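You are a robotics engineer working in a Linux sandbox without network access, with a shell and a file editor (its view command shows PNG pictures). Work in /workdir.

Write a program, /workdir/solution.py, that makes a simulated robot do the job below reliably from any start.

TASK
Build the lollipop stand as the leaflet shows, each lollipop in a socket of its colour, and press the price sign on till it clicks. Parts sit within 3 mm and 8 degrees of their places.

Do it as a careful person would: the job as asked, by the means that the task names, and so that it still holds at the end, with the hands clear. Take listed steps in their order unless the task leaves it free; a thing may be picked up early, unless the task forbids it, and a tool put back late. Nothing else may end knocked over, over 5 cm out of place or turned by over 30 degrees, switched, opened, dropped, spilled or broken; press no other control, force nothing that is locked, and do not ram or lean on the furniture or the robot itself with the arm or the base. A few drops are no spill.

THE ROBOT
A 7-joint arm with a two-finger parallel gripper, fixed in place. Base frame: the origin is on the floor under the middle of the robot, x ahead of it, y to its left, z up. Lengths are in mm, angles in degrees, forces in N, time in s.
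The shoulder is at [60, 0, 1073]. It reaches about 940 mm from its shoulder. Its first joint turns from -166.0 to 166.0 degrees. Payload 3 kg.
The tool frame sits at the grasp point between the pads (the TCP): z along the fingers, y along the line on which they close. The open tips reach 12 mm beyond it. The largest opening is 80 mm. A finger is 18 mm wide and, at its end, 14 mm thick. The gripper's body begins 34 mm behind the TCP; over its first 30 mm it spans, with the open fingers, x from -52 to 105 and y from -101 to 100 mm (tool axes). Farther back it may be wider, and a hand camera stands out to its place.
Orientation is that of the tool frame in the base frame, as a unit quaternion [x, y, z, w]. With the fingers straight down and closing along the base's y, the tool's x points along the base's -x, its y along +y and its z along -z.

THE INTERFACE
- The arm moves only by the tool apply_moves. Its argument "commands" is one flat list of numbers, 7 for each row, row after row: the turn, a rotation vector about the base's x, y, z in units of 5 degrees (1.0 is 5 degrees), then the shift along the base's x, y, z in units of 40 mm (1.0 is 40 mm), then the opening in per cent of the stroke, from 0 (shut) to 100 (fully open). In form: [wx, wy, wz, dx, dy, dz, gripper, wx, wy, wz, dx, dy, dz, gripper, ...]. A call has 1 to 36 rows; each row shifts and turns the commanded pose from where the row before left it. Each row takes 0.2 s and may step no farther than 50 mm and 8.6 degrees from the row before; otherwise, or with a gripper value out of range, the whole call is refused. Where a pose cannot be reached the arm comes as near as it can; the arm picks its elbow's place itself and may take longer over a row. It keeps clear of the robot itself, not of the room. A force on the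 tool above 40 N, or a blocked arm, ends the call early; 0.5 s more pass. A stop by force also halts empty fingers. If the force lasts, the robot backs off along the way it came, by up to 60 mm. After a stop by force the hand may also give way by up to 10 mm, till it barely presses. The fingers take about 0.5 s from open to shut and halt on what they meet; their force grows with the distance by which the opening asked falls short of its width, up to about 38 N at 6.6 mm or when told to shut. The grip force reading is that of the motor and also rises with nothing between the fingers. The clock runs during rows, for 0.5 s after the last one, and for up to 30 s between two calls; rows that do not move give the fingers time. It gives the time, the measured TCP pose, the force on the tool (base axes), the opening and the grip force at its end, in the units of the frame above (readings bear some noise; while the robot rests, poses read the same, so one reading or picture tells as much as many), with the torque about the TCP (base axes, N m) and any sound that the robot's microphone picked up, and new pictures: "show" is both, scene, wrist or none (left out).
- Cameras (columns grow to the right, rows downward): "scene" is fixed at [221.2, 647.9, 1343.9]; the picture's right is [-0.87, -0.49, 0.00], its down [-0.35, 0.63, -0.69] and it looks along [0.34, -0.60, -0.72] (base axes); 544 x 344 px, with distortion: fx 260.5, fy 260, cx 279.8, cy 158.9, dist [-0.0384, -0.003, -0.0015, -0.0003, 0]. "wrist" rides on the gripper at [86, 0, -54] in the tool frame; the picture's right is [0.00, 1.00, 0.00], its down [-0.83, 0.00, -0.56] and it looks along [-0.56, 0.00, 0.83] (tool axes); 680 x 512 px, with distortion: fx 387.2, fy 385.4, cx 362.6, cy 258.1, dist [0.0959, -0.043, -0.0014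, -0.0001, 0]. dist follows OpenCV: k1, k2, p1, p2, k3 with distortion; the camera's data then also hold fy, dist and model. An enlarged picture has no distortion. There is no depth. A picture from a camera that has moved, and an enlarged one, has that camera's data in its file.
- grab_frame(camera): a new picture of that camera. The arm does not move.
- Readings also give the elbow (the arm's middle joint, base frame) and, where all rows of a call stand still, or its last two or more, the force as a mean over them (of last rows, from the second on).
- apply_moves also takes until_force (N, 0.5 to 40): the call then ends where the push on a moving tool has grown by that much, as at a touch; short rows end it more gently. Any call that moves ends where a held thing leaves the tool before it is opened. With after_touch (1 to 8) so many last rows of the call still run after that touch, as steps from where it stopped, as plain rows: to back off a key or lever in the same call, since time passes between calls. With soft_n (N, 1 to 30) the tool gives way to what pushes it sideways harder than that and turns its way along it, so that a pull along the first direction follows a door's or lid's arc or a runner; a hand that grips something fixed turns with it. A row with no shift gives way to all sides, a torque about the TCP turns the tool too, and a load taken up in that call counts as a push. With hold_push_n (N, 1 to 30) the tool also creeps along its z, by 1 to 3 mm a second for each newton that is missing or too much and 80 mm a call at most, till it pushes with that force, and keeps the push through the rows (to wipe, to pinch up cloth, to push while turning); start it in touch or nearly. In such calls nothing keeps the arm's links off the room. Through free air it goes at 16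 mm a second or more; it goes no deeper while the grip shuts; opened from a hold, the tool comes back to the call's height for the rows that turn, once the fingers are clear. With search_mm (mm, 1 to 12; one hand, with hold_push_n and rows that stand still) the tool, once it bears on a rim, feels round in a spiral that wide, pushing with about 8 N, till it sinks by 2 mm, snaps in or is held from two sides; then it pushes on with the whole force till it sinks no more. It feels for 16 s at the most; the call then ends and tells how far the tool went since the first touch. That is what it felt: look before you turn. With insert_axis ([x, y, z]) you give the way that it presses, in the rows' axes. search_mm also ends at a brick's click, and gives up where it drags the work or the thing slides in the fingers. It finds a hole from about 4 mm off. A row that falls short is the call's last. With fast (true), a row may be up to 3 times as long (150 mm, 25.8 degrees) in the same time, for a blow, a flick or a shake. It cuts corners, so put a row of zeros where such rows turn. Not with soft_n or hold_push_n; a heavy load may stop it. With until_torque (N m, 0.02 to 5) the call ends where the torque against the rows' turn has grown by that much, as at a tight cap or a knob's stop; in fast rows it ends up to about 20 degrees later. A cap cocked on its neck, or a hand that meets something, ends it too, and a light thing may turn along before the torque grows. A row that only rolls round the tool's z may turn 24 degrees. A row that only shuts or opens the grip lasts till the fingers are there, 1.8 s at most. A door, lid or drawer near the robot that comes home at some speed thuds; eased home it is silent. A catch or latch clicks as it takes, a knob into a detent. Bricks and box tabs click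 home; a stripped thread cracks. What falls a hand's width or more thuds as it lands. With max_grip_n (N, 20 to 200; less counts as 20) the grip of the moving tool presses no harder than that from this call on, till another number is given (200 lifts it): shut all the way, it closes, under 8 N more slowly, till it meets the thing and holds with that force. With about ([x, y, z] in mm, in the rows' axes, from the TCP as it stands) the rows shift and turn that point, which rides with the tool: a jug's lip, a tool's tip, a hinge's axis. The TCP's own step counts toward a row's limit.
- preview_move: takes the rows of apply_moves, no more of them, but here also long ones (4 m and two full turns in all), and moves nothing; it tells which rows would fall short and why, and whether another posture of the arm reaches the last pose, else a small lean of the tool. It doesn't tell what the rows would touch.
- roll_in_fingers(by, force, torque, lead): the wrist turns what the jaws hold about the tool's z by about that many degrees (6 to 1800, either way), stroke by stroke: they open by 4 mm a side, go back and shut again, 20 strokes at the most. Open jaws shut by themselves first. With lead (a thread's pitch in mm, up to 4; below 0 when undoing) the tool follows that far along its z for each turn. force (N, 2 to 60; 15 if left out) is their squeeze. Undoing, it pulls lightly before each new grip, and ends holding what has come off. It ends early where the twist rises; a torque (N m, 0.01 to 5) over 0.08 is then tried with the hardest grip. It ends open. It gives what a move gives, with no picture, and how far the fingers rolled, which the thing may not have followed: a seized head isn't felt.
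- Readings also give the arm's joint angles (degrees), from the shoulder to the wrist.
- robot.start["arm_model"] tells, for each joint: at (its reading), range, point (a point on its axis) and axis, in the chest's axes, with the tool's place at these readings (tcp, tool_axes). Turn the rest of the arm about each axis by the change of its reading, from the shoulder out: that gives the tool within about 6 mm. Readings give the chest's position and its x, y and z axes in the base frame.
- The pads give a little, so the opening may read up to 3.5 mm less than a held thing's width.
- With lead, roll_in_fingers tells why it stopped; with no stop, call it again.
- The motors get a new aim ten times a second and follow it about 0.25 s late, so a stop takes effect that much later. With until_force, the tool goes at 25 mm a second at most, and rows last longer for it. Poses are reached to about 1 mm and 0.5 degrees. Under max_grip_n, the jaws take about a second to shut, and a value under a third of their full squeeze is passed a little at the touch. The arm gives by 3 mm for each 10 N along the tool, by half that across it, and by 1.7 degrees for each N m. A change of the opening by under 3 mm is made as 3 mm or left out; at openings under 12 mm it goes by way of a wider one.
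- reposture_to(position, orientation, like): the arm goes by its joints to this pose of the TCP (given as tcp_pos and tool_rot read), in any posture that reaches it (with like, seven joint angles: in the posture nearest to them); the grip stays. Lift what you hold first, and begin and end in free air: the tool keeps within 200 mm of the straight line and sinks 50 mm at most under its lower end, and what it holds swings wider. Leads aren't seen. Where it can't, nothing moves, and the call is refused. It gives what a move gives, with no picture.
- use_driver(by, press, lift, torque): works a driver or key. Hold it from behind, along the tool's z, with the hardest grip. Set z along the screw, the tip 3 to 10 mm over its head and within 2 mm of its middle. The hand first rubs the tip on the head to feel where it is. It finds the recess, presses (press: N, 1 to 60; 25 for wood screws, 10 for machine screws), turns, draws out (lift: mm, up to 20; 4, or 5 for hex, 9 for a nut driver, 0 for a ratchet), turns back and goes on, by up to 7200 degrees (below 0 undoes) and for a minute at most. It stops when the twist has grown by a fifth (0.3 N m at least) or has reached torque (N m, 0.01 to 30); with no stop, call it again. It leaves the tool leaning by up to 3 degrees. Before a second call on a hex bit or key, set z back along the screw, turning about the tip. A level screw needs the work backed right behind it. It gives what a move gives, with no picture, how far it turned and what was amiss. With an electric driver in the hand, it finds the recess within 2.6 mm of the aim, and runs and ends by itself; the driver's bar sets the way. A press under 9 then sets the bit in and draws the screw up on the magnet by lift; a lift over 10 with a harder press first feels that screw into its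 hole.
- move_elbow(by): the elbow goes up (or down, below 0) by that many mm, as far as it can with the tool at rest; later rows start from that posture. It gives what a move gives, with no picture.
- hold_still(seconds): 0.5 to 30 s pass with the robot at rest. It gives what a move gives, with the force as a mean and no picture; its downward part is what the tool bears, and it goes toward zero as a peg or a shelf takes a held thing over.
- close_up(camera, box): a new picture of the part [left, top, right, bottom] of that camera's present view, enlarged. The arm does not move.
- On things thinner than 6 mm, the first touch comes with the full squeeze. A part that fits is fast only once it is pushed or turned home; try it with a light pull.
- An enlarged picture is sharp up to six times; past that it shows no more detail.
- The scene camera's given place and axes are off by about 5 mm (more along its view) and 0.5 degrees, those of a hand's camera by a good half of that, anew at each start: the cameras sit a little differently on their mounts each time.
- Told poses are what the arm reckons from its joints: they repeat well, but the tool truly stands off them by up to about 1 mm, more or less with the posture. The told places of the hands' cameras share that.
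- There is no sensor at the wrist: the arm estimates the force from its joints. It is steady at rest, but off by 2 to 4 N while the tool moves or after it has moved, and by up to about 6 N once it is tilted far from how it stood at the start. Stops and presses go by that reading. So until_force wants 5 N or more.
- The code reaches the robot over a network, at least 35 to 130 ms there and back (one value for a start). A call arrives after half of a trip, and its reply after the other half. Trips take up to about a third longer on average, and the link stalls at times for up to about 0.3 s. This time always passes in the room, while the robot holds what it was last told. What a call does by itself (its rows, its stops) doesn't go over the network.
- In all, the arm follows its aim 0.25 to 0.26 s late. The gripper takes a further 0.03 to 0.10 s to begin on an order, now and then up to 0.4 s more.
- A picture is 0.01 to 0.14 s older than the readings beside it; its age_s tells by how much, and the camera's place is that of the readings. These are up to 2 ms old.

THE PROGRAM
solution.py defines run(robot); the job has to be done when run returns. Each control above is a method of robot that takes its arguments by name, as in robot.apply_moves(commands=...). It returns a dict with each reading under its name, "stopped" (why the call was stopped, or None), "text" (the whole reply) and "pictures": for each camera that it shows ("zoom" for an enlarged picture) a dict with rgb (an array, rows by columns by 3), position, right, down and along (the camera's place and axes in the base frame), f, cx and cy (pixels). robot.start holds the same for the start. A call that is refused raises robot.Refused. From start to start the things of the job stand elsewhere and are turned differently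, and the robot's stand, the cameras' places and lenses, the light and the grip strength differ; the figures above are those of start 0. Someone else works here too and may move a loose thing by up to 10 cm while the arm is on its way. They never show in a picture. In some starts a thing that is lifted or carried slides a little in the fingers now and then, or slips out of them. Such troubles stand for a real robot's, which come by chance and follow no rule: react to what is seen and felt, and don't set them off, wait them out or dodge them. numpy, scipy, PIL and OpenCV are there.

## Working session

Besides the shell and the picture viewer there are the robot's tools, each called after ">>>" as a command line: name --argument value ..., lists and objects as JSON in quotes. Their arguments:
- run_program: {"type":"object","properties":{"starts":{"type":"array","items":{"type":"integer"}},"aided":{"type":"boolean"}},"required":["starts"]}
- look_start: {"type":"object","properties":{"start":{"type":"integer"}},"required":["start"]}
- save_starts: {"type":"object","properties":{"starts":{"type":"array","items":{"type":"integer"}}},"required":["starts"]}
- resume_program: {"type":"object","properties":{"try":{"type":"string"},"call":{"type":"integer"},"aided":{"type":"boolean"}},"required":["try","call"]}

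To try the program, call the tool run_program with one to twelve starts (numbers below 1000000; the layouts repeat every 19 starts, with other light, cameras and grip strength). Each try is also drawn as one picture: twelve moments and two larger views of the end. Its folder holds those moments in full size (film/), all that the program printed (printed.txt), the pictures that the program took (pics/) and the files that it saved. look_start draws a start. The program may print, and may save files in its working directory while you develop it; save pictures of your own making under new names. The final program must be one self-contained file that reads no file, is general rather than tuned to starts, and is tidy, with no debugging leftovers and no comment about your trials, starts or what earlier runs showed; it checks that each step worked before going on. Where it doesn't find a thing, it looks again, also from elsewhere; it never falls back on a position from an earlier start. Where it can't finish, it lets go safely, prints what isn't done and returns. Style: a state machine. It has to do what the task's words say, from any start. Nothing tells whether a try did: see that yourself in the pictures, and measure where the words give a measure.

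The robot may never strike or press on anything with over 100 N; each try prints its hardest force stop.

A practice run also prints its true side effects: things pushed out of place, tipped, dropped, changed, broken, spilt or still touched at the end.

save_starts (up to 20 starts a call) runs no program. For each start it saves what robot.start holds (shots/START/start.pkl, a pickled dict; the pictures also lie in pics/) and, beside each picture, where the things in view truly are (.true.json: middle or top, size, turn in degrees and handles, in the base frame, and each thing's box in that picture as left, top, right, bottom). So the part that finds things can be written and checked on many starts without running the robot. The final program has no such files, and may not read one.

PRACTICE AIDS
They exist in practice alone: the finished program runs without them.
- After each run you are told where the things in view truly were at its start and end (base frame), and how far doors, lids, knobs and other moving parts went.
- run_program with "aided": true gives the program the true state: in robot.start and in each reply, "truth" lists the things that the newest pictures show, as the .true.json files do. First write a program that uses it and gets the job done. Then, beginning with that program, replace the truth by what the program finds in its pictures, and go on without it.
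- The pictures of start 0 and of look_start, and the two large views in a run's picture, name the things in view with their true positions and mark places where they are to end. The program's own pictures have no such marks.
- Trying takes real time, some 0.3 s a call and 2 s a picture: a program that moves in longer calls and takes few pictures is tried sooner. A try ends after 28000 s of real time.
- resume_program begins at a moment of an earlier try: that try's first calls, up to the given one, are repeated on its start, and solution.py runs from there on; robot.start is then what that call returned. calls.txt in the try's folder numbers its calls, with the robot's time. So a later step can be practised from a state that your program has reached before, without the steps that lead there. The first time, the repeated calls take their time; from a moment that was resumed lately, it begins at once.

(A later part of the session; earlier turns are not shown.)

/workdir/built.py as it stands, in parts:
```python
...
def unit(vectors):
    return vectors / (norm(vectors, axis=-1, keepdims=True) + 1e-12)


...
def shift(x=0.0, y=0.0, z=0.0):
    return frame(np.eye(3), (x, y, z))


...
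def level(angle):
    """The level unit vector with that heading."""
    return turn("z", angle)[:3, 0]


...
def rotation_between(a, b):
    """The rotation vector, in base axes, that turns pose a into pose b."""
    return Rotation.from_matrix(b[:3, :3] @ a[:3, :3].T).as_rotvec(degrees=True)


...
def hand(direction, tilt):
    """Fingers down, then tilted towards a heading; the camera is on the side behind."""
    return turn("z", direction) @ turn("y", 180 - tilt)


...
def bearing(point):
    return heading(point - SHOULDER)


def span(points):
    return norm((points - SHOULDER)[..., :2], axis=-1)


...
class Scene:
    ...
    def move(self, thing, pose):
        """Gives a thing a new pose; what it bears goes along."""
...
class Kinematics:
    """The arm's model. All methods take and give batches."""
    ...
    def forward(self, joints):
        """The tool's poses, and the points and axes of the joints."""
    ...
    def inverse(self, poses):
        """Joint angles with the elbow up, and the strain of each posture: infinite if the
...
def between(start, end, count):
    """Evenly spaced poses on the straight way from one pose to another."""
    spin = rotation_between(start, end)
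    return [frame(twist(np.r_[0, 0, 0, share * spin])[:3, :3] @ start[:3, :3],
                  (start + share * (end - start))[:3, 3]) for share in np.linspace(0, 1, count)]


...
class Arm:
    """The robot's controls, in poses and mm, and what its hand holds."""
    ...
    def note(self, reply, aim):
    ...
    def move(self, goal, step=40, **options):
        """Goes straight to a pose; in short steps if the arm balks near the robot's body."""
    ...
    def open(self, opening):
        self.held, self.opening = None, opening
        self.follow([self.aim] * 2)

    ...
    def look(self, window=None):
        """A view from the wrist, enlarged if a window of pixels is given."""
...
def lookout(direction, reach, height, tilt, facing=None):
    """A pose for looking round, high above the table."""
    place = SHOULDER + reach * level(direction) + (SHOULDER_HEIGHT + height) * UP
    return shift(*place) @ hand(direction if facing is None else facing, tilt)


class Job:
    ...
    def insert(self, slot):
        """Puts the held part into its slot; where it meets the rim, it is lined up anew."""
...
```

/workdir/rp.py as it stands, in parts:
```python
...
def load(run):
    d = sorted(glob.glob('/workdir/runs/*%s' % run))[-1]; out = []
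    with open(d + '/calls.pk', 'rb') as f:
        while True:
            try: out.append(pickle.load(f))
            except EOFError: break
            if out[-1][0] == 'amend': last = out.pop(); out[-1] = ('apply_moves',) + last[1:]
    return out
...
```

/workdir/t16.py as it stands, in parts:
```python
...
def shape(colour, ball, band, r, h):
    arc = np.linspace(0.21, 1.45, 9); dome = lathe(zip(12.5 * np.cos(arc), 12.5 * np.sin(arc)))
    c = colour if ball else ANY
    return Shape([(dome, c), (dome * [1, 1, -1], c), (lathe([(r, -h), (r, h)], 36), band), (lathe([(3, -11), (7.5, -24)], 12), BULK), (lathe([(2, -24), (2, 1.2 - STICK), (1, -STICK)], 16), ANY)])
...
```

```bash
cd /workdir && grep -n "class Kinematics" -A75 built.py; grep -n "^def hand" -A12 built.py; grep -n "^def between" -A10 built.py;  grep -n "^def bearing" -A6 built.py; grep -n "def route" -A32 built.py; grep -n "^SHOULDER" built.py; grep -l REFUSED runs/*/log.txt | while read f; do echo $f $(grep -c REFUSED $f) $(grep REFUSED $f | head -3 | cut -d' ' -f1); done
```

```text
1085:class Kinematics:
1086-    """The arm's model. All methods take and give batches."""
1087-
1088-    def __init__(self, start):
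1089-        model, chest = start["arm_model"], np.array(start["chest position"])
1090-        self.rest = np.array(model["at"])
1091-        self.limits = np.array(model["range"]).T
1092-        self.points = np.array(model["point"]) + chest
1093-        self.axes = unit(np.array(model["axis"]))
1094-        self.tool = frame(np.array(model["tool_axes"]).T, model["tcp"] + chest)
1095-
1096-    def forward(self, joints):
1097-        """The tool's poses, and the points and axes of the joints."""
1098-        links = np.tile(np.eye(4), (len(joints), 1, 1))
1099-        points, axes = [], []
1100-        for point, axis, angles in zip(self.points, self.axes, (joints - self.rest).T):
1101-            points.append(links[:, :3] @ np.append(point, 1))
1102-            axes.append(links[:, :3, :3] @ axis)
1103-            turns = Rotation.from_rotvec(np.outer(angles, axis), degrees=True).as_matrix()
1104-            links[:, :3, :3] = links[:, :3, :3] @ turns
1105-            links[:, :3, 3] = points[-1] - links[:, :3, :3] @ point
1106-        return links @ self.tool, np.stack(points, 1), np.stack(axes, 1)
1107-
1108-    def bodies(self, joints):
1109-        """The tool's poses, each with the middles of the FOREARM's balls."""
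1110-        tools, points, axes = self.forward(joints)
1111-        return list(zip(tools, points[:, 4:5] + FOREARM[:, :2] @ axes[:, 4:6]))
1112-
1113-    def inverse(self, poses):
1114-        """Joint angles with the elbow up, and the strain of each posture: infinite if the
1115-        pose is out of reach."""
1116-        joints = np.tile([0.0, 20, 0, 110, 0, 55, 0], (len(poses), 1))
1117-        joints[:, 0] = bearing(poses[:, :3, 3])
1118-        joints[:, 6] = wrap(joints[:, 0] - heading(poses[:, :3, 1]) + 135) - 45
1119-        for _ in range(40):
1120-            tools, points, axes = self.forward(joints)
1121-            turns = Rotation.from_matrix(poses[:, :3, :3] @ tools[:, :3, :3].transpose(0, 2, 1))
1122-            errors = np.hstack([(poses - tools)[:, :3, 3] / 200, turns.as_rotvec()])
1123-            slopes = np.concatenate([np.cross(axes, tools[:, None, :3, 3] - points) / 200, axes], 2)
1124-            slopes[:, 2] = 0
1125-            damped = slopes.transpose(0, 2, 1) @ slopes + 0.003 * np.eye(6)
1126-            steps = (slopes @ np.linalg.solve(damped, errors[..., None]))[..., 0]
1127-            joints += np.degrees(steps) / np.maximum(1, np.abs(steps).max(1, keepdims=True) / 0.3)
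1128-            joints = np.clip(joints, self.limits[0] + 8, self.limits[1] - 8)
1129-        elbow, twist_of_forearm, wrist, roll = joints.T[3:]
1130-        strain = (np.maximum(70 - elbow, 0) / 10 + np.maximum(20 - wrist, 0) / 15
1131-                  + np.abs(twist_of_forearm) / 100 + np.abs(roll + 30) / 200)
1132-        return joints, np.where((norm(errors, axis=1) < 0.004) & (elbow > 38), strain, np.inf)
1133-
1134-
1135-class Room:
1136-    """What the arm keeps clear of: the table, the obstacles, and the space under them, so
1137-    that the hand can rise straight up from any pose that is clear."""
1138-
1139-    def __init__(self, scene, *apart):
1140-        self.table = scene.table
1141-        points = scene.obstacles(*apart)
1142-        points = points[np.argsort(-points[:, 2])]
1143-        tops = points[np.unique(points[:, :2] // 4, axis=0, return_index=True)[1]]
1144-        columns = tops[:, None] - np.arange(0, 450, 8)[:, None] * UP
1145-        self.points = columns[columns[..., 2] > self.table]
1146-        self.tree = cKDTree(self.points)
1147-
1148-    def gap(self, shape, pose):
1149-        """A shape's distance from the obstacles."""
1150-        gaps = [SIGHT]
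1151-        for planes, middle, radius in shape.hulls:
1152-            near = self.tree.query_ball_point(apply(pose, middle), radius + SIGHT)
1153-            if near:
1154-                local = apply(inv(pose), self.points[near])
1155-                gaps.append((local @ planes[:, :3].T + planes[:, 3]).max(1).min())
1156-        return min(gaps)
1157-
1158-    def arm_gap(self, tool, balls, opening):
1159-        """The distance of the hand and the forearm from obstacles and table. The table's
1160-        height is known so well that a gap to it counts double."""
471:def hand(direction, tilt):
472-    """Fingers down, then tilted towards a heading; the camera is on the side behind."""
473-    return turn("z", direction) @ turn("y", 180 - tilt)
474-
475-
476-def foot_guesses(view, table):
477-    return [shift(x, y, table) for x, y, _ in view.spots("blue", table + 12, 100, 150)]
478-
479-
480-def block_guesses(view, table):
481-    guesses = []
482-    for outline in view.patches("wood") + view.patches("warm wood"):
483-        corners = view.at_height(outline, table + BLOCK_TOP)[:, :2]
1177:def between(start, end, count):
1178-    """Evenly spaced poses on the straight way from one pose to another."""
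1179-    spin = rotation_between(start, end)
1180-    return [frame(twist(np.r_[0, 0, 0, share * spin])[:3, :3] @ start[:3, :3],
1181-                  (start + share * (end - start))[:3, 3]) for share in np.linspace(0, 1, count)]
1182-
1183-
1184-def thinned(points, merit, spacing):
1185-    """The points by falling merit, without those that lie near a better one."""
1186-    kept = []
1187-    for point in points[np.argsort(-merit)]:
699:def bearing(point):
700-    return heading(point - SHOULDER)
701-
702-
703-def span(points):
704-    return norm((points - SHOULDER)[..., :2], axis=-1)
705-
1471:    def route(self, joints, goal, held, grip):
1472-        """The poses by which the arm, going by its joints, gets to a goal with the most room.
1473-        `grip` is the held thing's pose in the tool frame."""
1474-        def drawn_in(pose, rise):
1475-            inward = level(bearing(pose[:3, 3])) * min(560 - span(pose[:3, 3]), 0)
1476-            return shift(*inward + rise * UP) @ pose
1477-
1478-        def width(stops):
1479-            postures, strain = self.kinematics.inverse(np.array(stops))
1480-            way = np.linspace(np.vstack([joints, postures[:-1]]), postures, 12)[1:-1].reshape(-1, 7)
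1481-            bodies = self.kinematics.bodies(way)
1482-            gaps = [room.arm_gap(tool, balls, FULL_OPENING) for tool, balls in bodies]
1483-            gaps += [room.gap(held.kind.shape, tool @ grip) for tool, _ in bodies if held]
1484-            return min(gaps) if np.isfinite(strain).all() else -np.inf
1485-
1486-        room = Room(self.scene, held)
1487-        start = self.kinematics.forward(joints[None])[0][0]
1488-        routes = [[goal]] + [[drawn_in(end, rise) for end in ends] + [goal] for rise in (40, 110)
1489-                             for ends in ([start], [goal], [start, goal])]
1490-        roomy = (stops for stops in routes if width(stops) > 18)
1491-        return next(roomy, None) or max(routes, key=width)
1492-
1493-
1494-# ---------------------------------------------------------------------------- the arm
1495-
1496-class Setback(Exception):
1497-    """A step didn't work. The job goes on from a new look and a new plan."""
1498-
1499-
1500-class Impasse(Exception):
1501-    """The job can't be finished."""
1502-
1503-
686:SHOULDER = np.array([60.0, 0.0, 0.0])  # On the floor under the shoulder.
1608:SHOULDER_HEIGHT = 1073.0
runs/017_start29/log.txt 1 354
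runs/017_start31/log.txt 30 70 72 74
runs/019_start36/log.txt 2 368 372
runs/027_start49/log.txt 1 34
runs/030_start73/log.txt 1 121
```

```bash
cd /workdir && cat > tmp/first.py <<'E'
import pickle,glob,numpy as np,sys
sys.path.insert(0,'.')
from built import *
seen={}
for f in glob.glob('shots/*/start.pkl'):
    s=int(f.split('/')[1]); seen[s]=pickle.load(open(f,'rb'))
def dev(K,a,b):
    T=K.forward(np.linspace(a,b,30))[0]; P=T[:,:3,3]
    d=unit(P[-1]-P[0]); r=P-P[0]
    return norm(r-np.outer(r@d,d),axis=1).max(), min(P[0,2],P[-1,2])-P[:,2].min()
for s in (3470,6,240,278,316,126):
    o=seen[s]; K=Kinematics(o); q=np.array(o['joint angles'])
    goal=lookout(40,500,90,-25); g=K.inverse(goal[None])[0][0]
    print(s,q.round(),g.round(),np.round(dev(K,q,g)),np.round(dev(K,q,(q+g)/2)), K.forward(((q+g)/2)[None])[0][0][:3,3].round())
print(K.limits)
E
python tmp/first.py
cat built.py > solution.py; cat >> solution.py <<'E'

def run(robot):
    arm=Arm(robot); K=arm.kinematics
    def show(t): print(t, arm.pose[:3,3].round(), arm.joints.round())
    def attempt(t,f,*a):
        try: f(*a); show(t+' ok'); return True
        except (Setback,robot.Refused) as e: show(t+' '+str(e)); return False
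    arm.move(shift(z=1153-arm.pose[2,3])@arm.pose); show('up')
    goal=lookout(40,500,90,-25); g=K.inverse(goal[None])[0][0]
    attempt('same',arm.reposture,shift(z=5)@arm.pose,arm.joints)
    if attempt('direct',arm.reposture,goal,g): return
    for share in (0.5,0.33,0.2,0.1):
        q=arm.joints+share*(g-arm.joints); T=K.forward(q[None])[0][0]; print(q.round(),T[:3,3].round())
        T[2,3]=1183
        if attempt('share %s'%share,arm.reposture,T,q): break
    attempt('out',arm.move,shift(*level(bearing(arm.pose[:3,3]))*(500-span(arm.pose[:3,3])))@arm.pose)
    attempt('direct',arm.reposture,goal,g)
E
```

```text
3470 [ 59. -43.  53. 141.  35.  72.  91.] [ 40.   6.   0.  95.  -0. 104.   0.] [126.   0.] [34.  0.] [  98.  442. 1187.]
6 [ 70.  -8.  43. 122.   6.  64. 110.] [ 40.   6.   0.  95.   0. 104.   0.] [108.   0.] [28.  0.] [ 170.  502. 1133.]
240 [128.   6. -11. 110.   1.  63. 117.] [ 40.   6.   0.  95.  -0. 104.  -0.] [127.   0.] [34.  0.] [ 165.  537. 1111.]
278 [ 61. -30.  37. 146.  20.  60.  83.] [ 40.   6.   0.  95.   0. 104.  -0.] [81.  0.] [22.  0.] [ 192.  437. 1131.]
316 [ 79. -16.  28. 133.   9.  61. 102.] [ 40.   6.   0.  95.  -0. 104.  -0.] [92.  0.] [23.  0.] [ 183.  473. 1127.]
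126 [ 51. -19.  45. 137.  16.  58.  86.] [ 40.   6.   0.  95.   0. 104.  -0.] [75.  0.] [20.  0.] [ 214.  463. 1124.]
[[-164.  -99. -164.    6. -164.  -33. -209.]
 [ 164.   99.  164.  174.  164.  179.  119.]]
```

>>> run_program --starts '[3470]'

```text
start 3470: the program ran to its end; ended at 4 s after 9 calls; force stops 0; side effects: none; picture: runs/035_start3470/film.png
truly, at the start (base frame, mm): lollipop stand foot middle [282.0, 649.0, 843.0], turned -76.0 degrees; large socket wheel middle [505.0, 653.0, 757.0], turned 6.0 degrees; square spacer middle [375.0, 540.0, 762.0], turned -19.0 degrees; small socket wheel middle [588.0, 446.0, 757.0], turned 24.0 degrees; strawberry lollipop middle [89.0, 488.0, 790.0], turned 179.0 degrees; apple lollipop middle [138.0, 371.0, 790.0], turned 179.0 degrees; strawberry lollipop middle [37.0, 546.0, 790.0], turned 180.0 degrees; apple lollipop middle [88.0, 430.0, 790.0], turned 180.0 degrees; strawberry lollipop middle [36.0, 373.0, 790.0], turned 179.0 degrees; apple lollipop middle [140.0, 545.0, 790.0], turned 179.0 degrees; strawberry lollipop middle [139.0, 431.0, 790.0], turned 179.0 degrees; apple lollipop middle [36.0, 490.0, 790.0], turned 179.0 degrees; mango lollipop middle [86.0, 371.0, 790.0], turned 179.0 degrees; mango lollipop middle [89.0, 546.0, 790.0], turned 180.0 degrees; mango lollipop middle [36.0, 431.0, 790.0], turned 179.0 degrees; mango lollipop middle [141.0, 488.0, 790.0], turned 179.0 degrees
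truly, at the end (base frame, mm): lollipop stand foot middle [282.0, 649.0, 843.0], turned -76.0 degrees; large socket wheel middle [505.0, 653.0, 757.0], turned 6.0 degrees; square spacer middle [375.0, 540.0, 762.0], turned -19.0 degrees; small socket wheel middle [588.0, 446.0, 757.0], turned 24.0 degrees; strawberry lollipop middle [89.0, 488.0, 790.0], turned 179.0 degrees; apple lollipop middle [138.0, 371.0, 790.0], turned 179.0 degrees; strawberry lollipop middle [37.0, 546.0, 790.0], turned 180.0 degrees; apple lollipop middle [88.0, 430.0, 790.0], turned 180.0 degrees; strawberry lollipop middle [36.0, 373.0, 790.0], turned 179.0 degrees; apple lollipop middle [140.0, 545.0, 790.0], turned 179.0 degrees; strawberry lollipop middle [139.0, 431.0, 790.0], turned 179.0 degrees; apple lollipop middle [36.0, 490.0, 790.0], turned 179.0 degrees; mango lollipop middle [86.0, 371.0, 790.0], turned 179.0 degrees; mango lollipop middle [89.0, 546.0, 790.0], turned 180.0 degrees; mango lollipop middle [36.0, 431.0, 790.0], turned 179.0 degrees; mango lollipop middle [141.0, 488.0, 790.0], turned 179.0 degrees
up [-145.  353. 1153.] [ 59. -44.  47. 132.  31.  83.  92.]
same ok [-145.  353. 1158.] [ 59. -44.  47. 131.  31.  84.  92.]
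direct it found no way there; nothing moved [-145.  353. 1158.] [ 59. -44.  47. 131.  31.  84.  92.]
[ 49. -19.  23. 113.  15.  94.  46.] [ 122.  429. 1226.]
share 0.5 it found no way there; nothing moved [-145.  353. 1158.] [ 59. -44.  47. 131.  31.  84.  92.]
[ 53. -28.  31. 119.  21.  90.  62.] [  14.  418. 1219.]
share 0.33 it found no way there; nothing moved [-145.  353. 1158.] [ 59. -44.  47. 131.  31.  84.  92.]
[ 55. -34.  37. 124.  25.  88.  74.] [ -59.  396. 1202.]
share 0.2 it found no way there; nothing moved [-145.  353. 1158.] [ 59. -44.  47. 131.  31.  84.  92.]
[ 57. -39.  42. 128.  28.  86.  83.] [-106.  376. 1183.]
share 0.1 it found no way there; nothing moved [-145.  353. 1158.] [ 59. -44.  47. 131.  31.  84.  92.]
out ok [-191.  432. 1158.] [ 25. -57.  66. 114.  50.  96.  82.]
direct it found no way there; nothing moved [-191.  432. 1158.] [ 25. -57.  66. 114.  50.  96.  82.]
```

```bash
cd /workdir && python - <<'E'
import cv2,numpy as np,glob,pickle
fs=sorted(glob.glob('runs/033_start3470/film/*'))[:2]+sorted(glob.glob('runs/035_start3470/film/*'))[-1:]+['shots/3470/pics/000_scene.png','shots/3470/pics/000_wrist.png','shots/240/pics/000_wrist.png']
ims=[cv2.resize(cv2.imread(f),(640,430)) for f in fs]
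cv2.imwrite('tmp/v.png',np.vstack([np.hstack(ims[:3]),np.hstack(ims[3:])]))
seen={}
for f in glob.glob('shots/*/start.pkl'):
    s=int(f.split('/')[1]); seen[s]=pickle.load(open(f,'rb'))
for s in sorted(seen,key=lambda s:(s%19,s)):
    o=seen[s]; print(s%19,s,np.round(o['pictures']['scene']['position']),np.round(o['tcp_pos']),np.round(o['elbow']))
print(seen[3470]['text'][:1500]); print(seen[3470].keys())
E
```

```text
0 0 [ 221.  648. 1344.] [ 524.  -71. 1044.] [  76.  -14. 1399.]
1 1 [  53.  649. 1504.] [ 488.   92. 1044.] [  46.   -2. 1399.]
2 2 [ 399. -497. 1344.] [ 120.  526. 1005.] [  70.   89. 1387.]
3 3 [ 222. -648. 1344.] [ 401.   87. 1103.] [ -60.  -27. 1375.]
4 4 [  51.  648. 1344.] [ 304.  392. 1092.] [  72.  -14. 1399.]
5 5 [ 402. -498. 1504.] [ 363.  310. 1064.] [  41.  -19. 1399.]
5 100 [ 399. -498. 1504.] [ 392.  120. 1103.] [ -56.  -36. 1376.]
6 6 [ 219.  499. 1503.] [-156.  473. 1093.] [  13.   35. 1394.]
6 101 [ 220.  501. 1503.] [ 176.  406. 1073.] [  46.  -38. 1397.]
7 7 [ 399. -497. 1345.] [ 149.  399. 1044.] [  47.  -42. 1397.]
7 102 [ 400. -647. 1345.] [   9.  546. 1021.] [  51.   99. 1384.]
8 8 [ 401.  648. 1344.] [ 402.  272. 1062.] [  41.  -11. 1399.]
8 103 [ 222. -648. 1345.] [ 420.  219. 1006.] [  49.   -6. 1399.]
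9 9 [  52. -650. 1504.] [ 440.   66. 1062.] [ -15.  -11. 1391.]
9 104 [ 399. -647. 1504.] [ 390.  401. 1017.] [ 108.   59. 1391.]
10 10 [ 221.  648. 1344.] [ 521.  -20. 1098.] [  52.   -2. 1399.]
10 105 [ 400. -647. 1505.] [ 298.  474. 1094.] [  87.   55. 1394.]
11 11 [ 222.  650. 1504.] [ 377.  306. 1007.] [  64.    5. 1400.]
11 106 [ 221.  649. 1343.] [ 397.  286. 1035.] [  56.   -3. 1400.]
12 12 [ 399.  648. 1344.] [ 145.  451. 1109.] [  56.  -12. 1399.]
12 107 [  51.  649. 1503.] [ 357.  432. 1078.] [  93.   48. 1394.]
12 126 [ 399.  649. 1343.] [ -12.  455. 1046.] [-1.600e+01 -1.000e+00  1.391e+03]
12 145 [  52.  501. 1504.] [ 454.  306. 1070.] [  89.   22. 1398.]
12 164 [  52.  649. 1343.] [ 218.  483. 1013.] [  80.   64. 1393.]
12 183 [ 399.  648. 1343.] [ 147.  533. 1082.] [  72.   72. 1391.]
12 202 [ 220.  649. 1343.] [ 320.  459. 1074.] [  91.   55. 1393.]
12 221 [ 400.  649. 1503.] [  90.  522. 1026.] [  64.   75. 1391.]
12 240 [  51.  501. 1503.] [-211.  518. 1071.] [   0.  101. 1378.]
12 259 [ 400.  649. 1503.] [  72.  549. 1017.] [  62.  102. 1383.]
12 278 [ 399.  648. 1344.] [  -7.  396. 1047.] [ -33.  -63. 1380.]
12 297 [ 400.  648. 1343.] [ 439.  206. 1024.] [  49.   -4. 1399.]
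12 316 [  49.  649. 1503.] [ -92.  440. 1077.] [  19.  -10. 1397.]
12 3470 [  50.  648. 1503.] [-145.  353. 1076.] [ -89. -120. 1338.]
13 13 [  50. -647. 1345.] [ 506.   -2. 1015.] [ 6.800e+01 -1.000e+00  1.399e+03]
14 14 [  50.  499. 1503.] [ 401.  138. 1103.] [ -41.  -34. 1382.]
15 15 [  51.  500. 1503.] [  -5.  533. 1038.] [  50.   83. 1389.]
16 16 [  50.  649. 1503.] [ 330.  412. 1070.] [  77.   26. 1398.]
17 17 [  53.  500. 1344.] [ 464. -160. 1010.] [  41.  -47. 1396.]
18 18 [ 400. -497. 1345.] [ 212.  348. 1027.] [  30.  -60. 1393.]
t: 0.0
tcp_pos: [-145.1, 353.0, 1075.9]
tool_rot: [0.0, 1.0, 0.0, 0.0]
ft_force: [0.0, 0.0, 0.0]
wrist_torque: [0.0, 0.0, 0.0]
gripper_width: 79.9
grasp_force: 0.1
joint angles: [58.9, -43.1, 53.2, 140.9, 35.1, 72.0, 91.0]
elbow: [-89.0, -119.8, 1337.9]
chest position: [0.1, -0.0, 1073.0]
chest axes: [[1.0, 0.0002, 0.0], [-0.0002, 1.0, 0.0], [0.0, 0.0, 1.0]]
dict_keys(['stopped', 'text', 't', 'tcp_pos', 'tool_rot', 'ft_force', 'wrist_torque', 'gripper_width', 'grasp_force', 'joint angles', 'elbow', 'chest position', 'chest axes', 'pictures', 'arm_model'])
```

View /workdir/tmp/v.png

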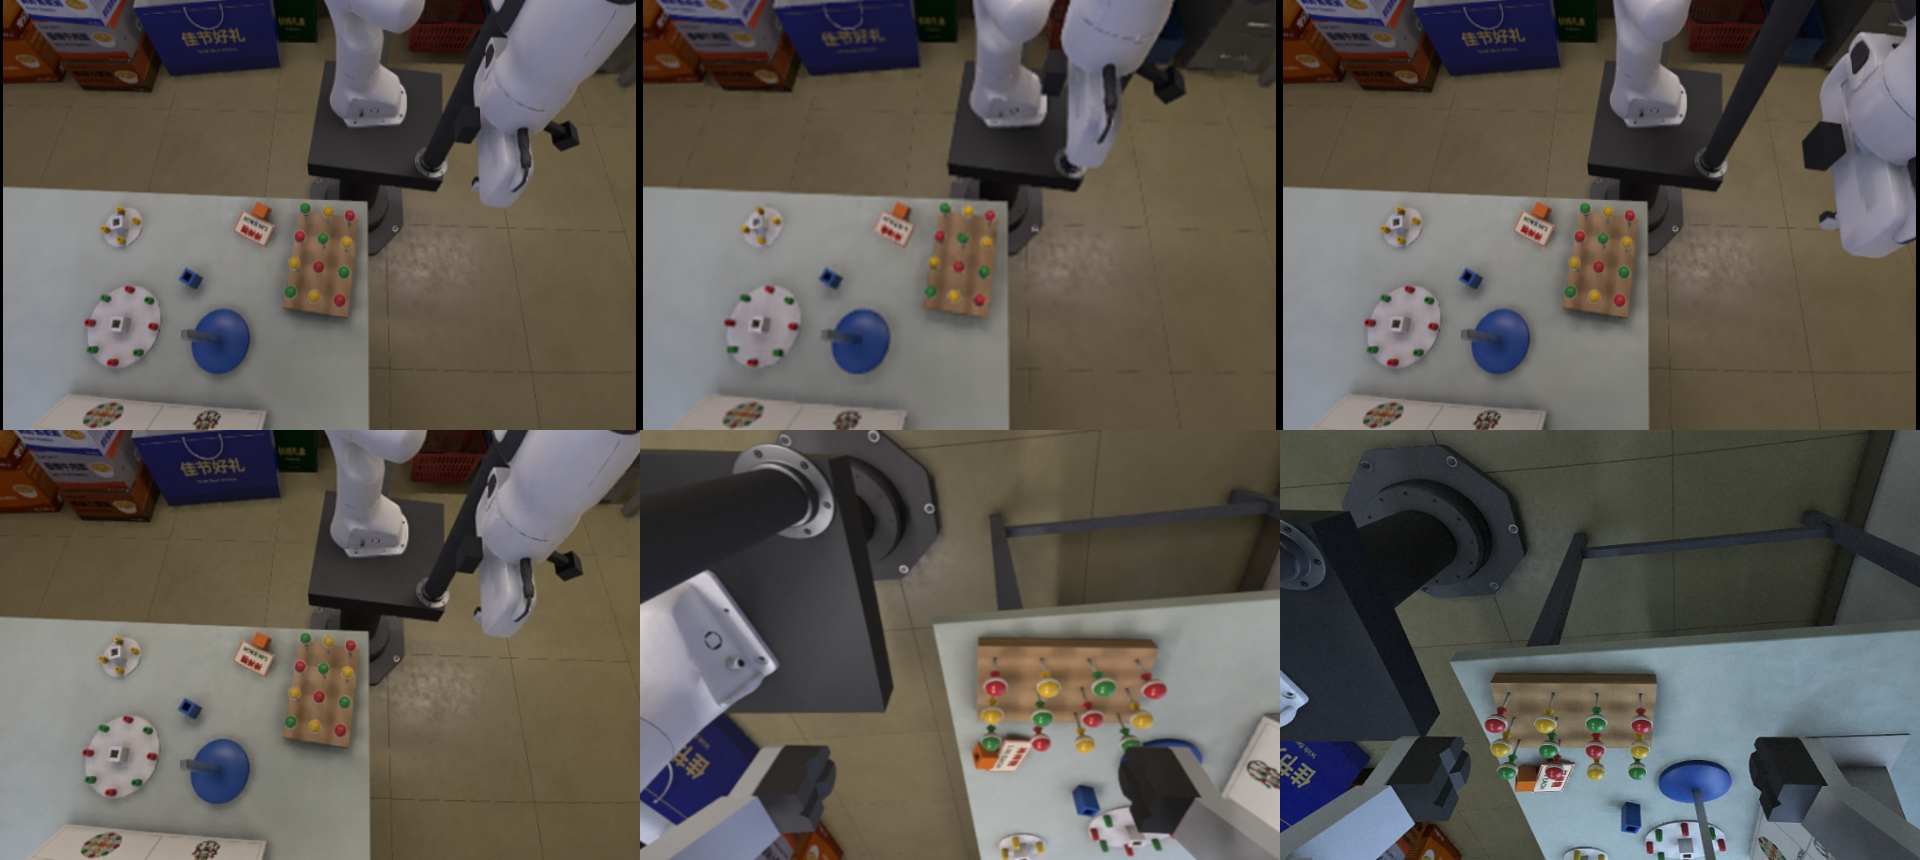

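```bash
cd /workdir && cat built.py > solution.py; cat >> solution.py <<'E'

def run(robot):
    arm=Arm(robot); K=arm.kinematics
    def show(t): print(t, arm.pose[:3,3].round(), arm.joints.round())
    def attempt(t,f,*a):
        try: f(*a); show(t+' ok'); return True
        except (Setback,robot.Refused) as e: show(t+' '+str(e)); return False
    def rows(poses):
        return np.ravel([(*rotation_between(a, b) / 5, *(b - a)[:3, 3] / 40, 100) for a, b in zip([arm.aim] + poses, poses)]).tolist()
    show('start')
    for z in (1020,1076,1153,1230):
        a=shift(z=z-arm.pose[2,3])@arm.pose
        print(z, robot.preview_move(commands=rows([a]+between(a,shift(400,0,0)@a,9)[1:]))['text'][:400].replace('\n',' | '))
    arm.move(shift(z=1153-arm.pose[2,3])@arm.pose); show('up')
    for i in range(4):
        goal=shift(40,0,0)@arm.aim
        r=robot.apply_moves(commands=rows(between(arm.aim,goal,4)[1:])); arm.note(r,goal); show('x'); print('   ',[l for l in r['text'].split('\n') if not l.startswith(('t:','tcp','tool','wrist','grip','grasp','joint','chest'))])
    arm.move(shift(z=1050-arm.pose[2,3])@arm.pose); show('down')
    goal=lookout(40,500,90,-25); g=K.inverse(goal[None])[0][0]
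    attempt('direct',arm.reposture,goal,g)
E
```

```text
(no output)
```

>>> run_program --starts '[3470,240]'

```text
start 3470: the program ran to its end; ended at 8 s after 11 calls; force stops 0; side effects: none; picture: runs/036_start3470/film.png
truly, at the start (base frame, mm): lollipop stand foot middle [282.0, 649.0, 843.0], turned -76.0 degrees; large socket wheel middle [505.0, 653.0, 757.0], turned 6.0 degrees; square spacer middle [375.0, 540.0, 762.0], turned -19.0 degrees; small socket wheel middle [588.0, 446.0, 757.0], turned 24.0 degrees; strawberry lollipop middle [89.0, 488.0, 790.0], turned 179.0 degrees; apple lollipop middle [138.0, 371.0, 790.0], turned 179.0 degrees; strawberry lollipop middle [37.0, 546.0, 790.0], turned 180.0 degrees; apple lollipop middle [88.0, 430.0, 790.0], turned 180.0 degrees; strawberry lollipop middle [36.0, 373.0, 790.0], turned 179.0 degrees; apple lollipop middle [140.0, 545.0, 790.0], turned 179.0 degrees; strawberry lollipop middle [139.0, 431.0, 790.0], turned 179.0 degrees; apple lollipop middle [36.0, 490.0, 790.0], turned 179.0 degrees; mango lollipop middle [86.0, 371.0, 790.0], turned 179.0 degrees; mango lollipop middle [89.0, 546.0, 790.0], turned 180.0 degrees; mango lollipop middle [36.0, 431.0, 790.0], turned 179.0 degrees; mango lollipop middle [141.0, 488.0, 790.0], turned 179.0 degrees
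truly, at the end (base frame, mm): lollipop stand foot middle [282.0, 649.0, 843.0], turned -76.0 degrees; large socket wheel middle [505.0, 653.0, 757.0], turned 6.0 degrees; square spacer middle [375.0, 540.0, 762.0], turned -19.0 degrees; small socket wheel middle [588.0, 446.0, 757.0], turned 24.0 degrees; strawberry lollipop middle [89.0, 488.0, 790.0], turned 179.0 degrees; apple lollipop middle [138.0, 371.0, 790.0], turned 179.0 degrees; strawberry lollipop middle [37.0, 546.0, 790.0], turned 180.0 degrees; apple lollipop middle [88.0, 430.0, 790.0], turned 180.0 degrees; strawberry lollipop middle [36.0, 373.0, 790.0], turned 179.0 degrees; apple lollipop middle [140.0, 545.0, 790.0], turned 179.0 degrees; strawberry lollipop middle [139.0, 431.0, 790.0], turned 179.0 degrees; apple lollipop middle [36.0, 490.0, 790.0], turned 179.0 degrees; mango lollipop middle [86.0, 371.0, 790.0], turned 179.0 degrees; mango lollipop middle [89.0, 546.0, 790.0], turned 180.0 degrees; mango lollipop middle [36.0, 431.0, 790.0], turned 179.0 degrees; mango lollipop middle [141.0, 488.0, 790.0], turned 179.0 degrees
start [-145.  353. 1076.] [ 59. -43.  53. 141.  35.  72.  91.]
1020 would fall short: row 4, 5, 6, 7, 8, 9 (row 4: the arm would meet the robot's body; short by 40.0 mm and 0.0 degrees; another posture of the arm reaches the last pose)
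1076 would fall short: row 4, 5, 6, 7, 8, 9 (row 4: the arm would meet the robot's body; short by 50.0 mm and 0.0 degrees; another posture of the arm reaches the last pose)
1153 would fall short: row 3, 4, 5, 6, 7, 8, 9 (row 3: the arm would meet the robot's body; short by 13.0 mm and 0.0 degrees; another posture of the arm reaches the last pose)
1230 would fall short: row 1, 3, 4, 5, 6, 7, 8, 9 (row 1: the arm would meet the robot's body; short by 10.0 mm and 0.0 degrees; another posture of the arm reaches the last pose)
up [-145.  353. 1153.] [ 59. -44.  47. 132.  31.  83.  92.]
x [-105.  354. 1153.] [ 51. -50.  47. 134.  34.  86.  83.]
    ['ft_force: [-3.1, 0.5, -1.1]', 'elbow: [-117.9, -123.9, 1316.9]']
x [ -65.  353. 1153.] [ 38. -60.  48. 135.  41.  93.  70.]
    ['ft_force: [-4.1, 0.9, -0.3]', 'elbow: [-172.9, -105.0, 1276.0]']
x [ -52.  353. 1153.] [ 22. -76.  50. 134.  51. 106.  57.]
    ['ft_force: [-2.9, 1.4, 1.8]', 'elbow: [-236.0, -52.0, 1201.0]', "out of reach, approached as far as the arm can: row 2 (row 2: the arm would meet the robot's body; short by 13.0 mm and 0.0 degrees)"]
x [ -52.  353. 1153.] [ 22. -76.  50. 134.  51. 106.  57.]
    ['ft_force: [-2.8, 1.5, 1.9]', 'elbow: [-236.0, -53.0, 1200.9]', "out of reach, approached as far as the arm can: row 1 (row 1: the arm would meet the robot's body; short by 13.0 mm and 0.0 degrees)"]
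down [ -51.  353. 1050.] [ 26. -82.  61. 145.  61.  99.  56.]
direct it found no way there; nothing moved [ -51.  353. 1050.] [ 26. -82.  61. 145.  61.  99.  56.]

start 240: the program ran to its end; ended at 12 s after 11 calls; force stops 0; side effects: none; picture: runs/036_start240/film.png
truly, at the start (base frame, mm): lollipop stand foot middle [282.0, 649.0, 843.0], turned -76.0 degrees; large socket wheel middle [505.0, 653.0, 757.0], turned 6.0 degrees; square spacer middle [375.0, 540.0, 762.0], turned -19.0 degrees; small socket wheel middle [588.0, 446.0, 757.0], turned 24.0 degrees; strawberry lollipop middle [89.0, 488.0, 790.0], turned 179.0 degrees; apple lollipop middle [138.0, 371.0, 790.0], turned 179.0 degrees; strawberry lollipop middle [37.0, 546.0, 790.0], turned 180.0 degrees; apple lollipop middle [88.0, 430.0, 790.0], turned 180.0 degrees; strawberry lollipop middle [36.0, 373.0, 790.0], turned 179.0 degrees; apple lollipop middle [140.0, 545.0, 790.0], turned 179.0 degrees; strawberry lollipop middle [139.0, 431.0, 790.0], turned 179.0 degrees; apple lollipop middle [36.0, 490.0, 790.0], turned 179.0 degrees; mango lollipop middle [86.0, 371.0, 790.0], turned 179.0 degrees; mango lollipop middle [89.0, 546.0, 790.0], turned 180.0 degrees; mango lollipop middle [36.0, 431.0, 790.0], turned 179.0 degrees; mango lollipop middle [141.0, 488.0, 790.0], turned 179.0 degrees
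truly, at the end (base frame, mm): lollipop stand foot middle [282.0, 649.0, 843.0], turned -76.0 degrees; large socket wheel middle [505.0, 653.0, 757.0], turned 6.0 degrees; square spacer middle [375.0, 540.0, 762.0], turned -19.0 degrees; small socket wheel middle [588.0, 446.0, 757.0], turned 24.0 degrees; strawberry lollipop middle [89.0, 488.0, 790.0], turned 179.0 degrees; apple lollipop middle [138.0, 371.0, 790.0], turned 179.0 degrees; strawberry lollipop middle [37.0, 546.0, 790.0], turned 180.0 degrees; apple lollipop middle [88.0, 430.0, 790.0], turned 180.0 degrees; strawberry lollipop middle [36.0, 373.0, 790.0], turned 179.0 degrees; apple lollipop middle [140.0, 545.0, 790.0], turned 179.0 degrees; strawberry lollipop middle [139.0, 431.0, 790.0], turned 179.0 degrees; apple lollipop middle [36.0, 490.0, 790.0], turned 179.0 degrees; mango lollipop middle [86.0, 371.0, 790.0], turned 179.0 degrees; mango lollipop middle [89.0, 546.0, 790.0], turned 180.0 degrees; mango lollipop middle [36.0, 431.0, 790.0], turned 179.0 degrees; mango lollipop middle [141.0, 488.0, 790.0], turned 179.0 degrees
start [-211.  518. 1071.] [128.   6. -11. 110.   1.  63. 117.]
1020 every row is in reach
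1076 every row is in reach
1153 every row is in reach
1230 would fall short: row 1, 2, 3 (row 1: the arm would meet the robot's body; short by 58.0 mm and 0.0 degrees; another posture of the arm reaches the last pose)
up [-211.  518. 1153.] [127.   4. -10. 101.   1.  75. 117.]
x [-171.  518. 1153.] [124.   1. -11. 105.   0.  74. 114.]
    ['ft_force: [0.4, 0.4, -0.7]', 'elbow: [24.0, 80.0, 1388.0]']
x [-131.  519. 1153.] [122.  -2. -12. 108.  -0.  73. 110.]
    ['ft_force: [-0.3, -0.3, -0.1]', 'elbow: [35.8, 69.2, 1390.9]']
x [ -92.  518. 1152.] [119.  -4. -13. 111.  -1.  73. 107.]
    ['ft_force: [0.1, -0.8, -0.7]', 'elbow: [47.2, 60.0, 1394.1]']
x [ -51.  518. 1153.] [117.  -6. -14. 113.  -2.  73. 103.]
    ['ft_force: [0.3, 0.0, -0.9]', 'elbow: [56.0, 51.0, 1396.1]']
down [ -51.  518. 1050.] [114.  -2. -12. 124.  -0.  58. 102.]
direct ok [ 444.  321. 1163.] [ 41.   6.  -1.  95.   0. 104.  -0.]
```

```bash
cd /workdir && cat > tmp/mast.py <<'E'
import pickle,glob,numpy as np,sys,cv2
sys.path.insert(0,'.')
from built import *
o=pickle.load(open('shots/3470/start.pkl','rb')); K=Kinematics(o)
def ray(p,u,v): return np.array(p['position']),unit(np.array(p['along'])+np.array(p['right'])*(u-p['cx'])/p['f']+np.array(p['down'])*(v-p['cy'])/p['f'])
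S,W=o['pictures']['scene'],o['pictures']['wrist']
print(S['rgb'].shape,W['rgb'].shape,S['f'],W['f'],W['position'],W['along'])
hs,ws=S['rgb'].shape[:2]
s=lambda u,v: ray(S,u/640*ws,v/430*hs); w=lambda u,v: ray(W,u/640*680,v/430*512)
def tri(a,b):
    A=np.array([a[1],-b[1]]).T; t=np.linalg.lstsq(A,b[0]-a[0],rcond=None)[0]; return a[0]+t[0]*a[1],b[0]+t[1]*b[1]
print('flange',np.round(tri(s(432,165),w(143,60))))
n1=np.cross(s(432,165)[1],s(500,0)[1]); n2=np.cross(w(143,60)[1],w(0,108)[1]); print('dir',unit(np.cross(n1,n2)))
for q in ([59,-43,53,141,35,72,91],[25,-57,66,114,50,96,82],[22,-76,50,134,51,106,57],[128,6,-11,110,1,63,117],[70,-8,43,122,6,64,110],[88,-12,24,140,6,51,108]):
    T,P,A=K.forward(np.array([q],float)); print(np.round(P[0,3:]).tolist())
fs=sorted(glob.glob('runs/036_start3470/film/*')); ims=[cv2.imread(f) for f in (fs[0],fs[-1],sorted(glob.glob('runs/035_start3470/film/*'))[-1],sorted(glob.glob('runs/036_start240/film/*'))[0],sorted(glob.glob('runs/036_start240/film/*'))[-1],'shots/316/pics/000_scene.png')]
ims=[cv2.resize(i,(640,405)) for i in ims]
cv2.imwrite('tmp/v.png',np.vstack([np.hstack(ims[:3]),np.hstack(ims[3:])]))
E
python tmp/mast.py
```

```text
(344, 544, 3) (512, 680, 3) 285.4 387.2 [-231.4  353.6 1130.1] [ 5.631e-01 -1.000e-04 -8.264e-01]
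flange [[-171.  155.  692.]
 [-167.  140.  700.]]
dir [ 0.02962447 -0.08313681  0.99609772]
[[-89.0, -120.0, 1338.0], [-142.0, 266.0, 1283.0], [-142.0, 266.0, 1283.0], [-143.0, 353.0, 1176.0]]
[[-195.0, -36.0, 1273.0], [-205.0, 347.0, 1360.0], [-205.0, 347.0, 1360.0], [-192.0, 432.0, 1252.0]]
[[-236.0, -51.0, 1201.0], [-97.0, 280.0, 1359.0], [-97.0, 280.0, 1359.0], [-49.0, 355.0, 1252.0]]
[[3.0, 99.0, 1379.0], [-169.0, 440.0, 1285.0], [-169.0, 440.0, 1285.0], [-209.0, 520.0, 1180.0]]
[[13.0, 34.0, 1394.0], [-126.0, 389.0, 1300.0], [-126.0, 389.0, 1300.0], [-156.0, 472.0, 1193.0]]
[[27.0, 9.0, 1398.0], [-88.0, 341.0, 1221.0], [-88.0, 341.0, 1221.0], [-114.0, 425.0, 1114.0]]
```

View /workdir/tmp/v.png

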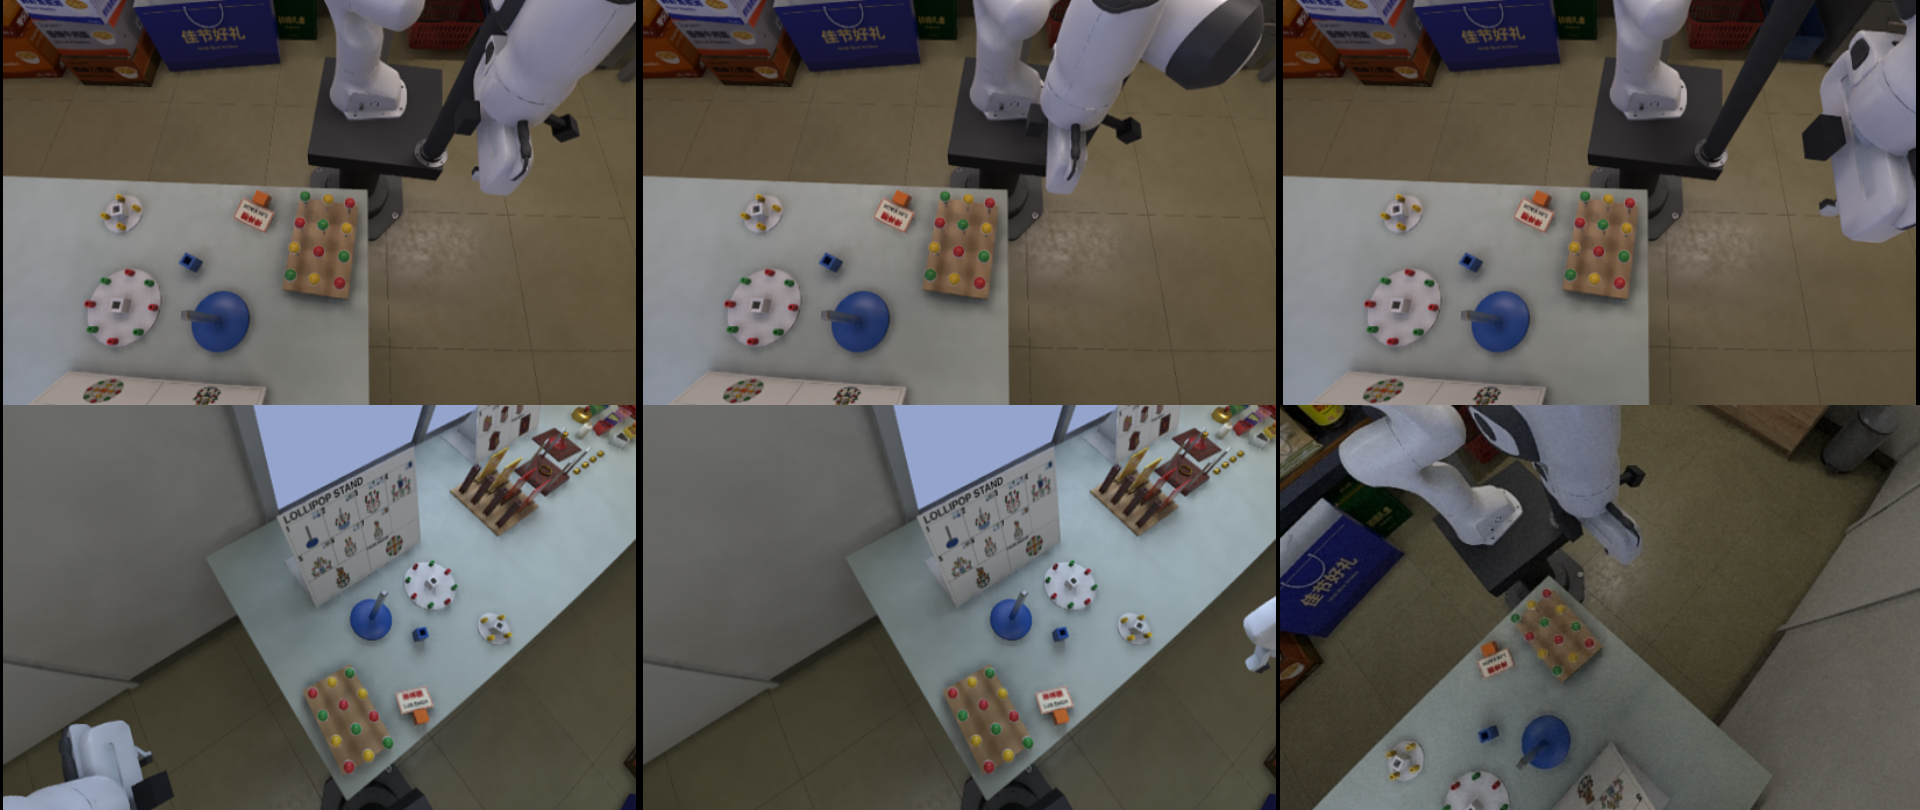

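```bash
cd /workdir && cat built.py > solution.py; cat >> solution.py <<'E'

def run(robot):
    arm=Arm(robot); K=arm.kinematics
    def show(t): print(t, arm.pose[:3,3].round(), arm.joints.round())
    def attempt(t,f,*a):
        try: f(*a); show(t+' ok'); return True
        except (Setback,robot.Refused) as e: show(t+' '+str(e)); return False
    show('start')
    for i in range(2):
        r=robot.move_elbow(by=150); arm.note(r,None); show('elbow'); print('   ',[l for l in r['text'].split('\n') if not l.startswith(('tcp','tool','wrist','grip','grasp','joint','chest'))])
    attempt('up',arm.move,shift(z=1153-arm.pose[2,3])@arm.pose)
    if attempt('jump',arm.jump,lookout(40,500,90,-25)):
        if attempt('see',arm.jump,shift(430,330,1150)@hand(190,62)): arm.look()
E
```

```text
(no output)
```

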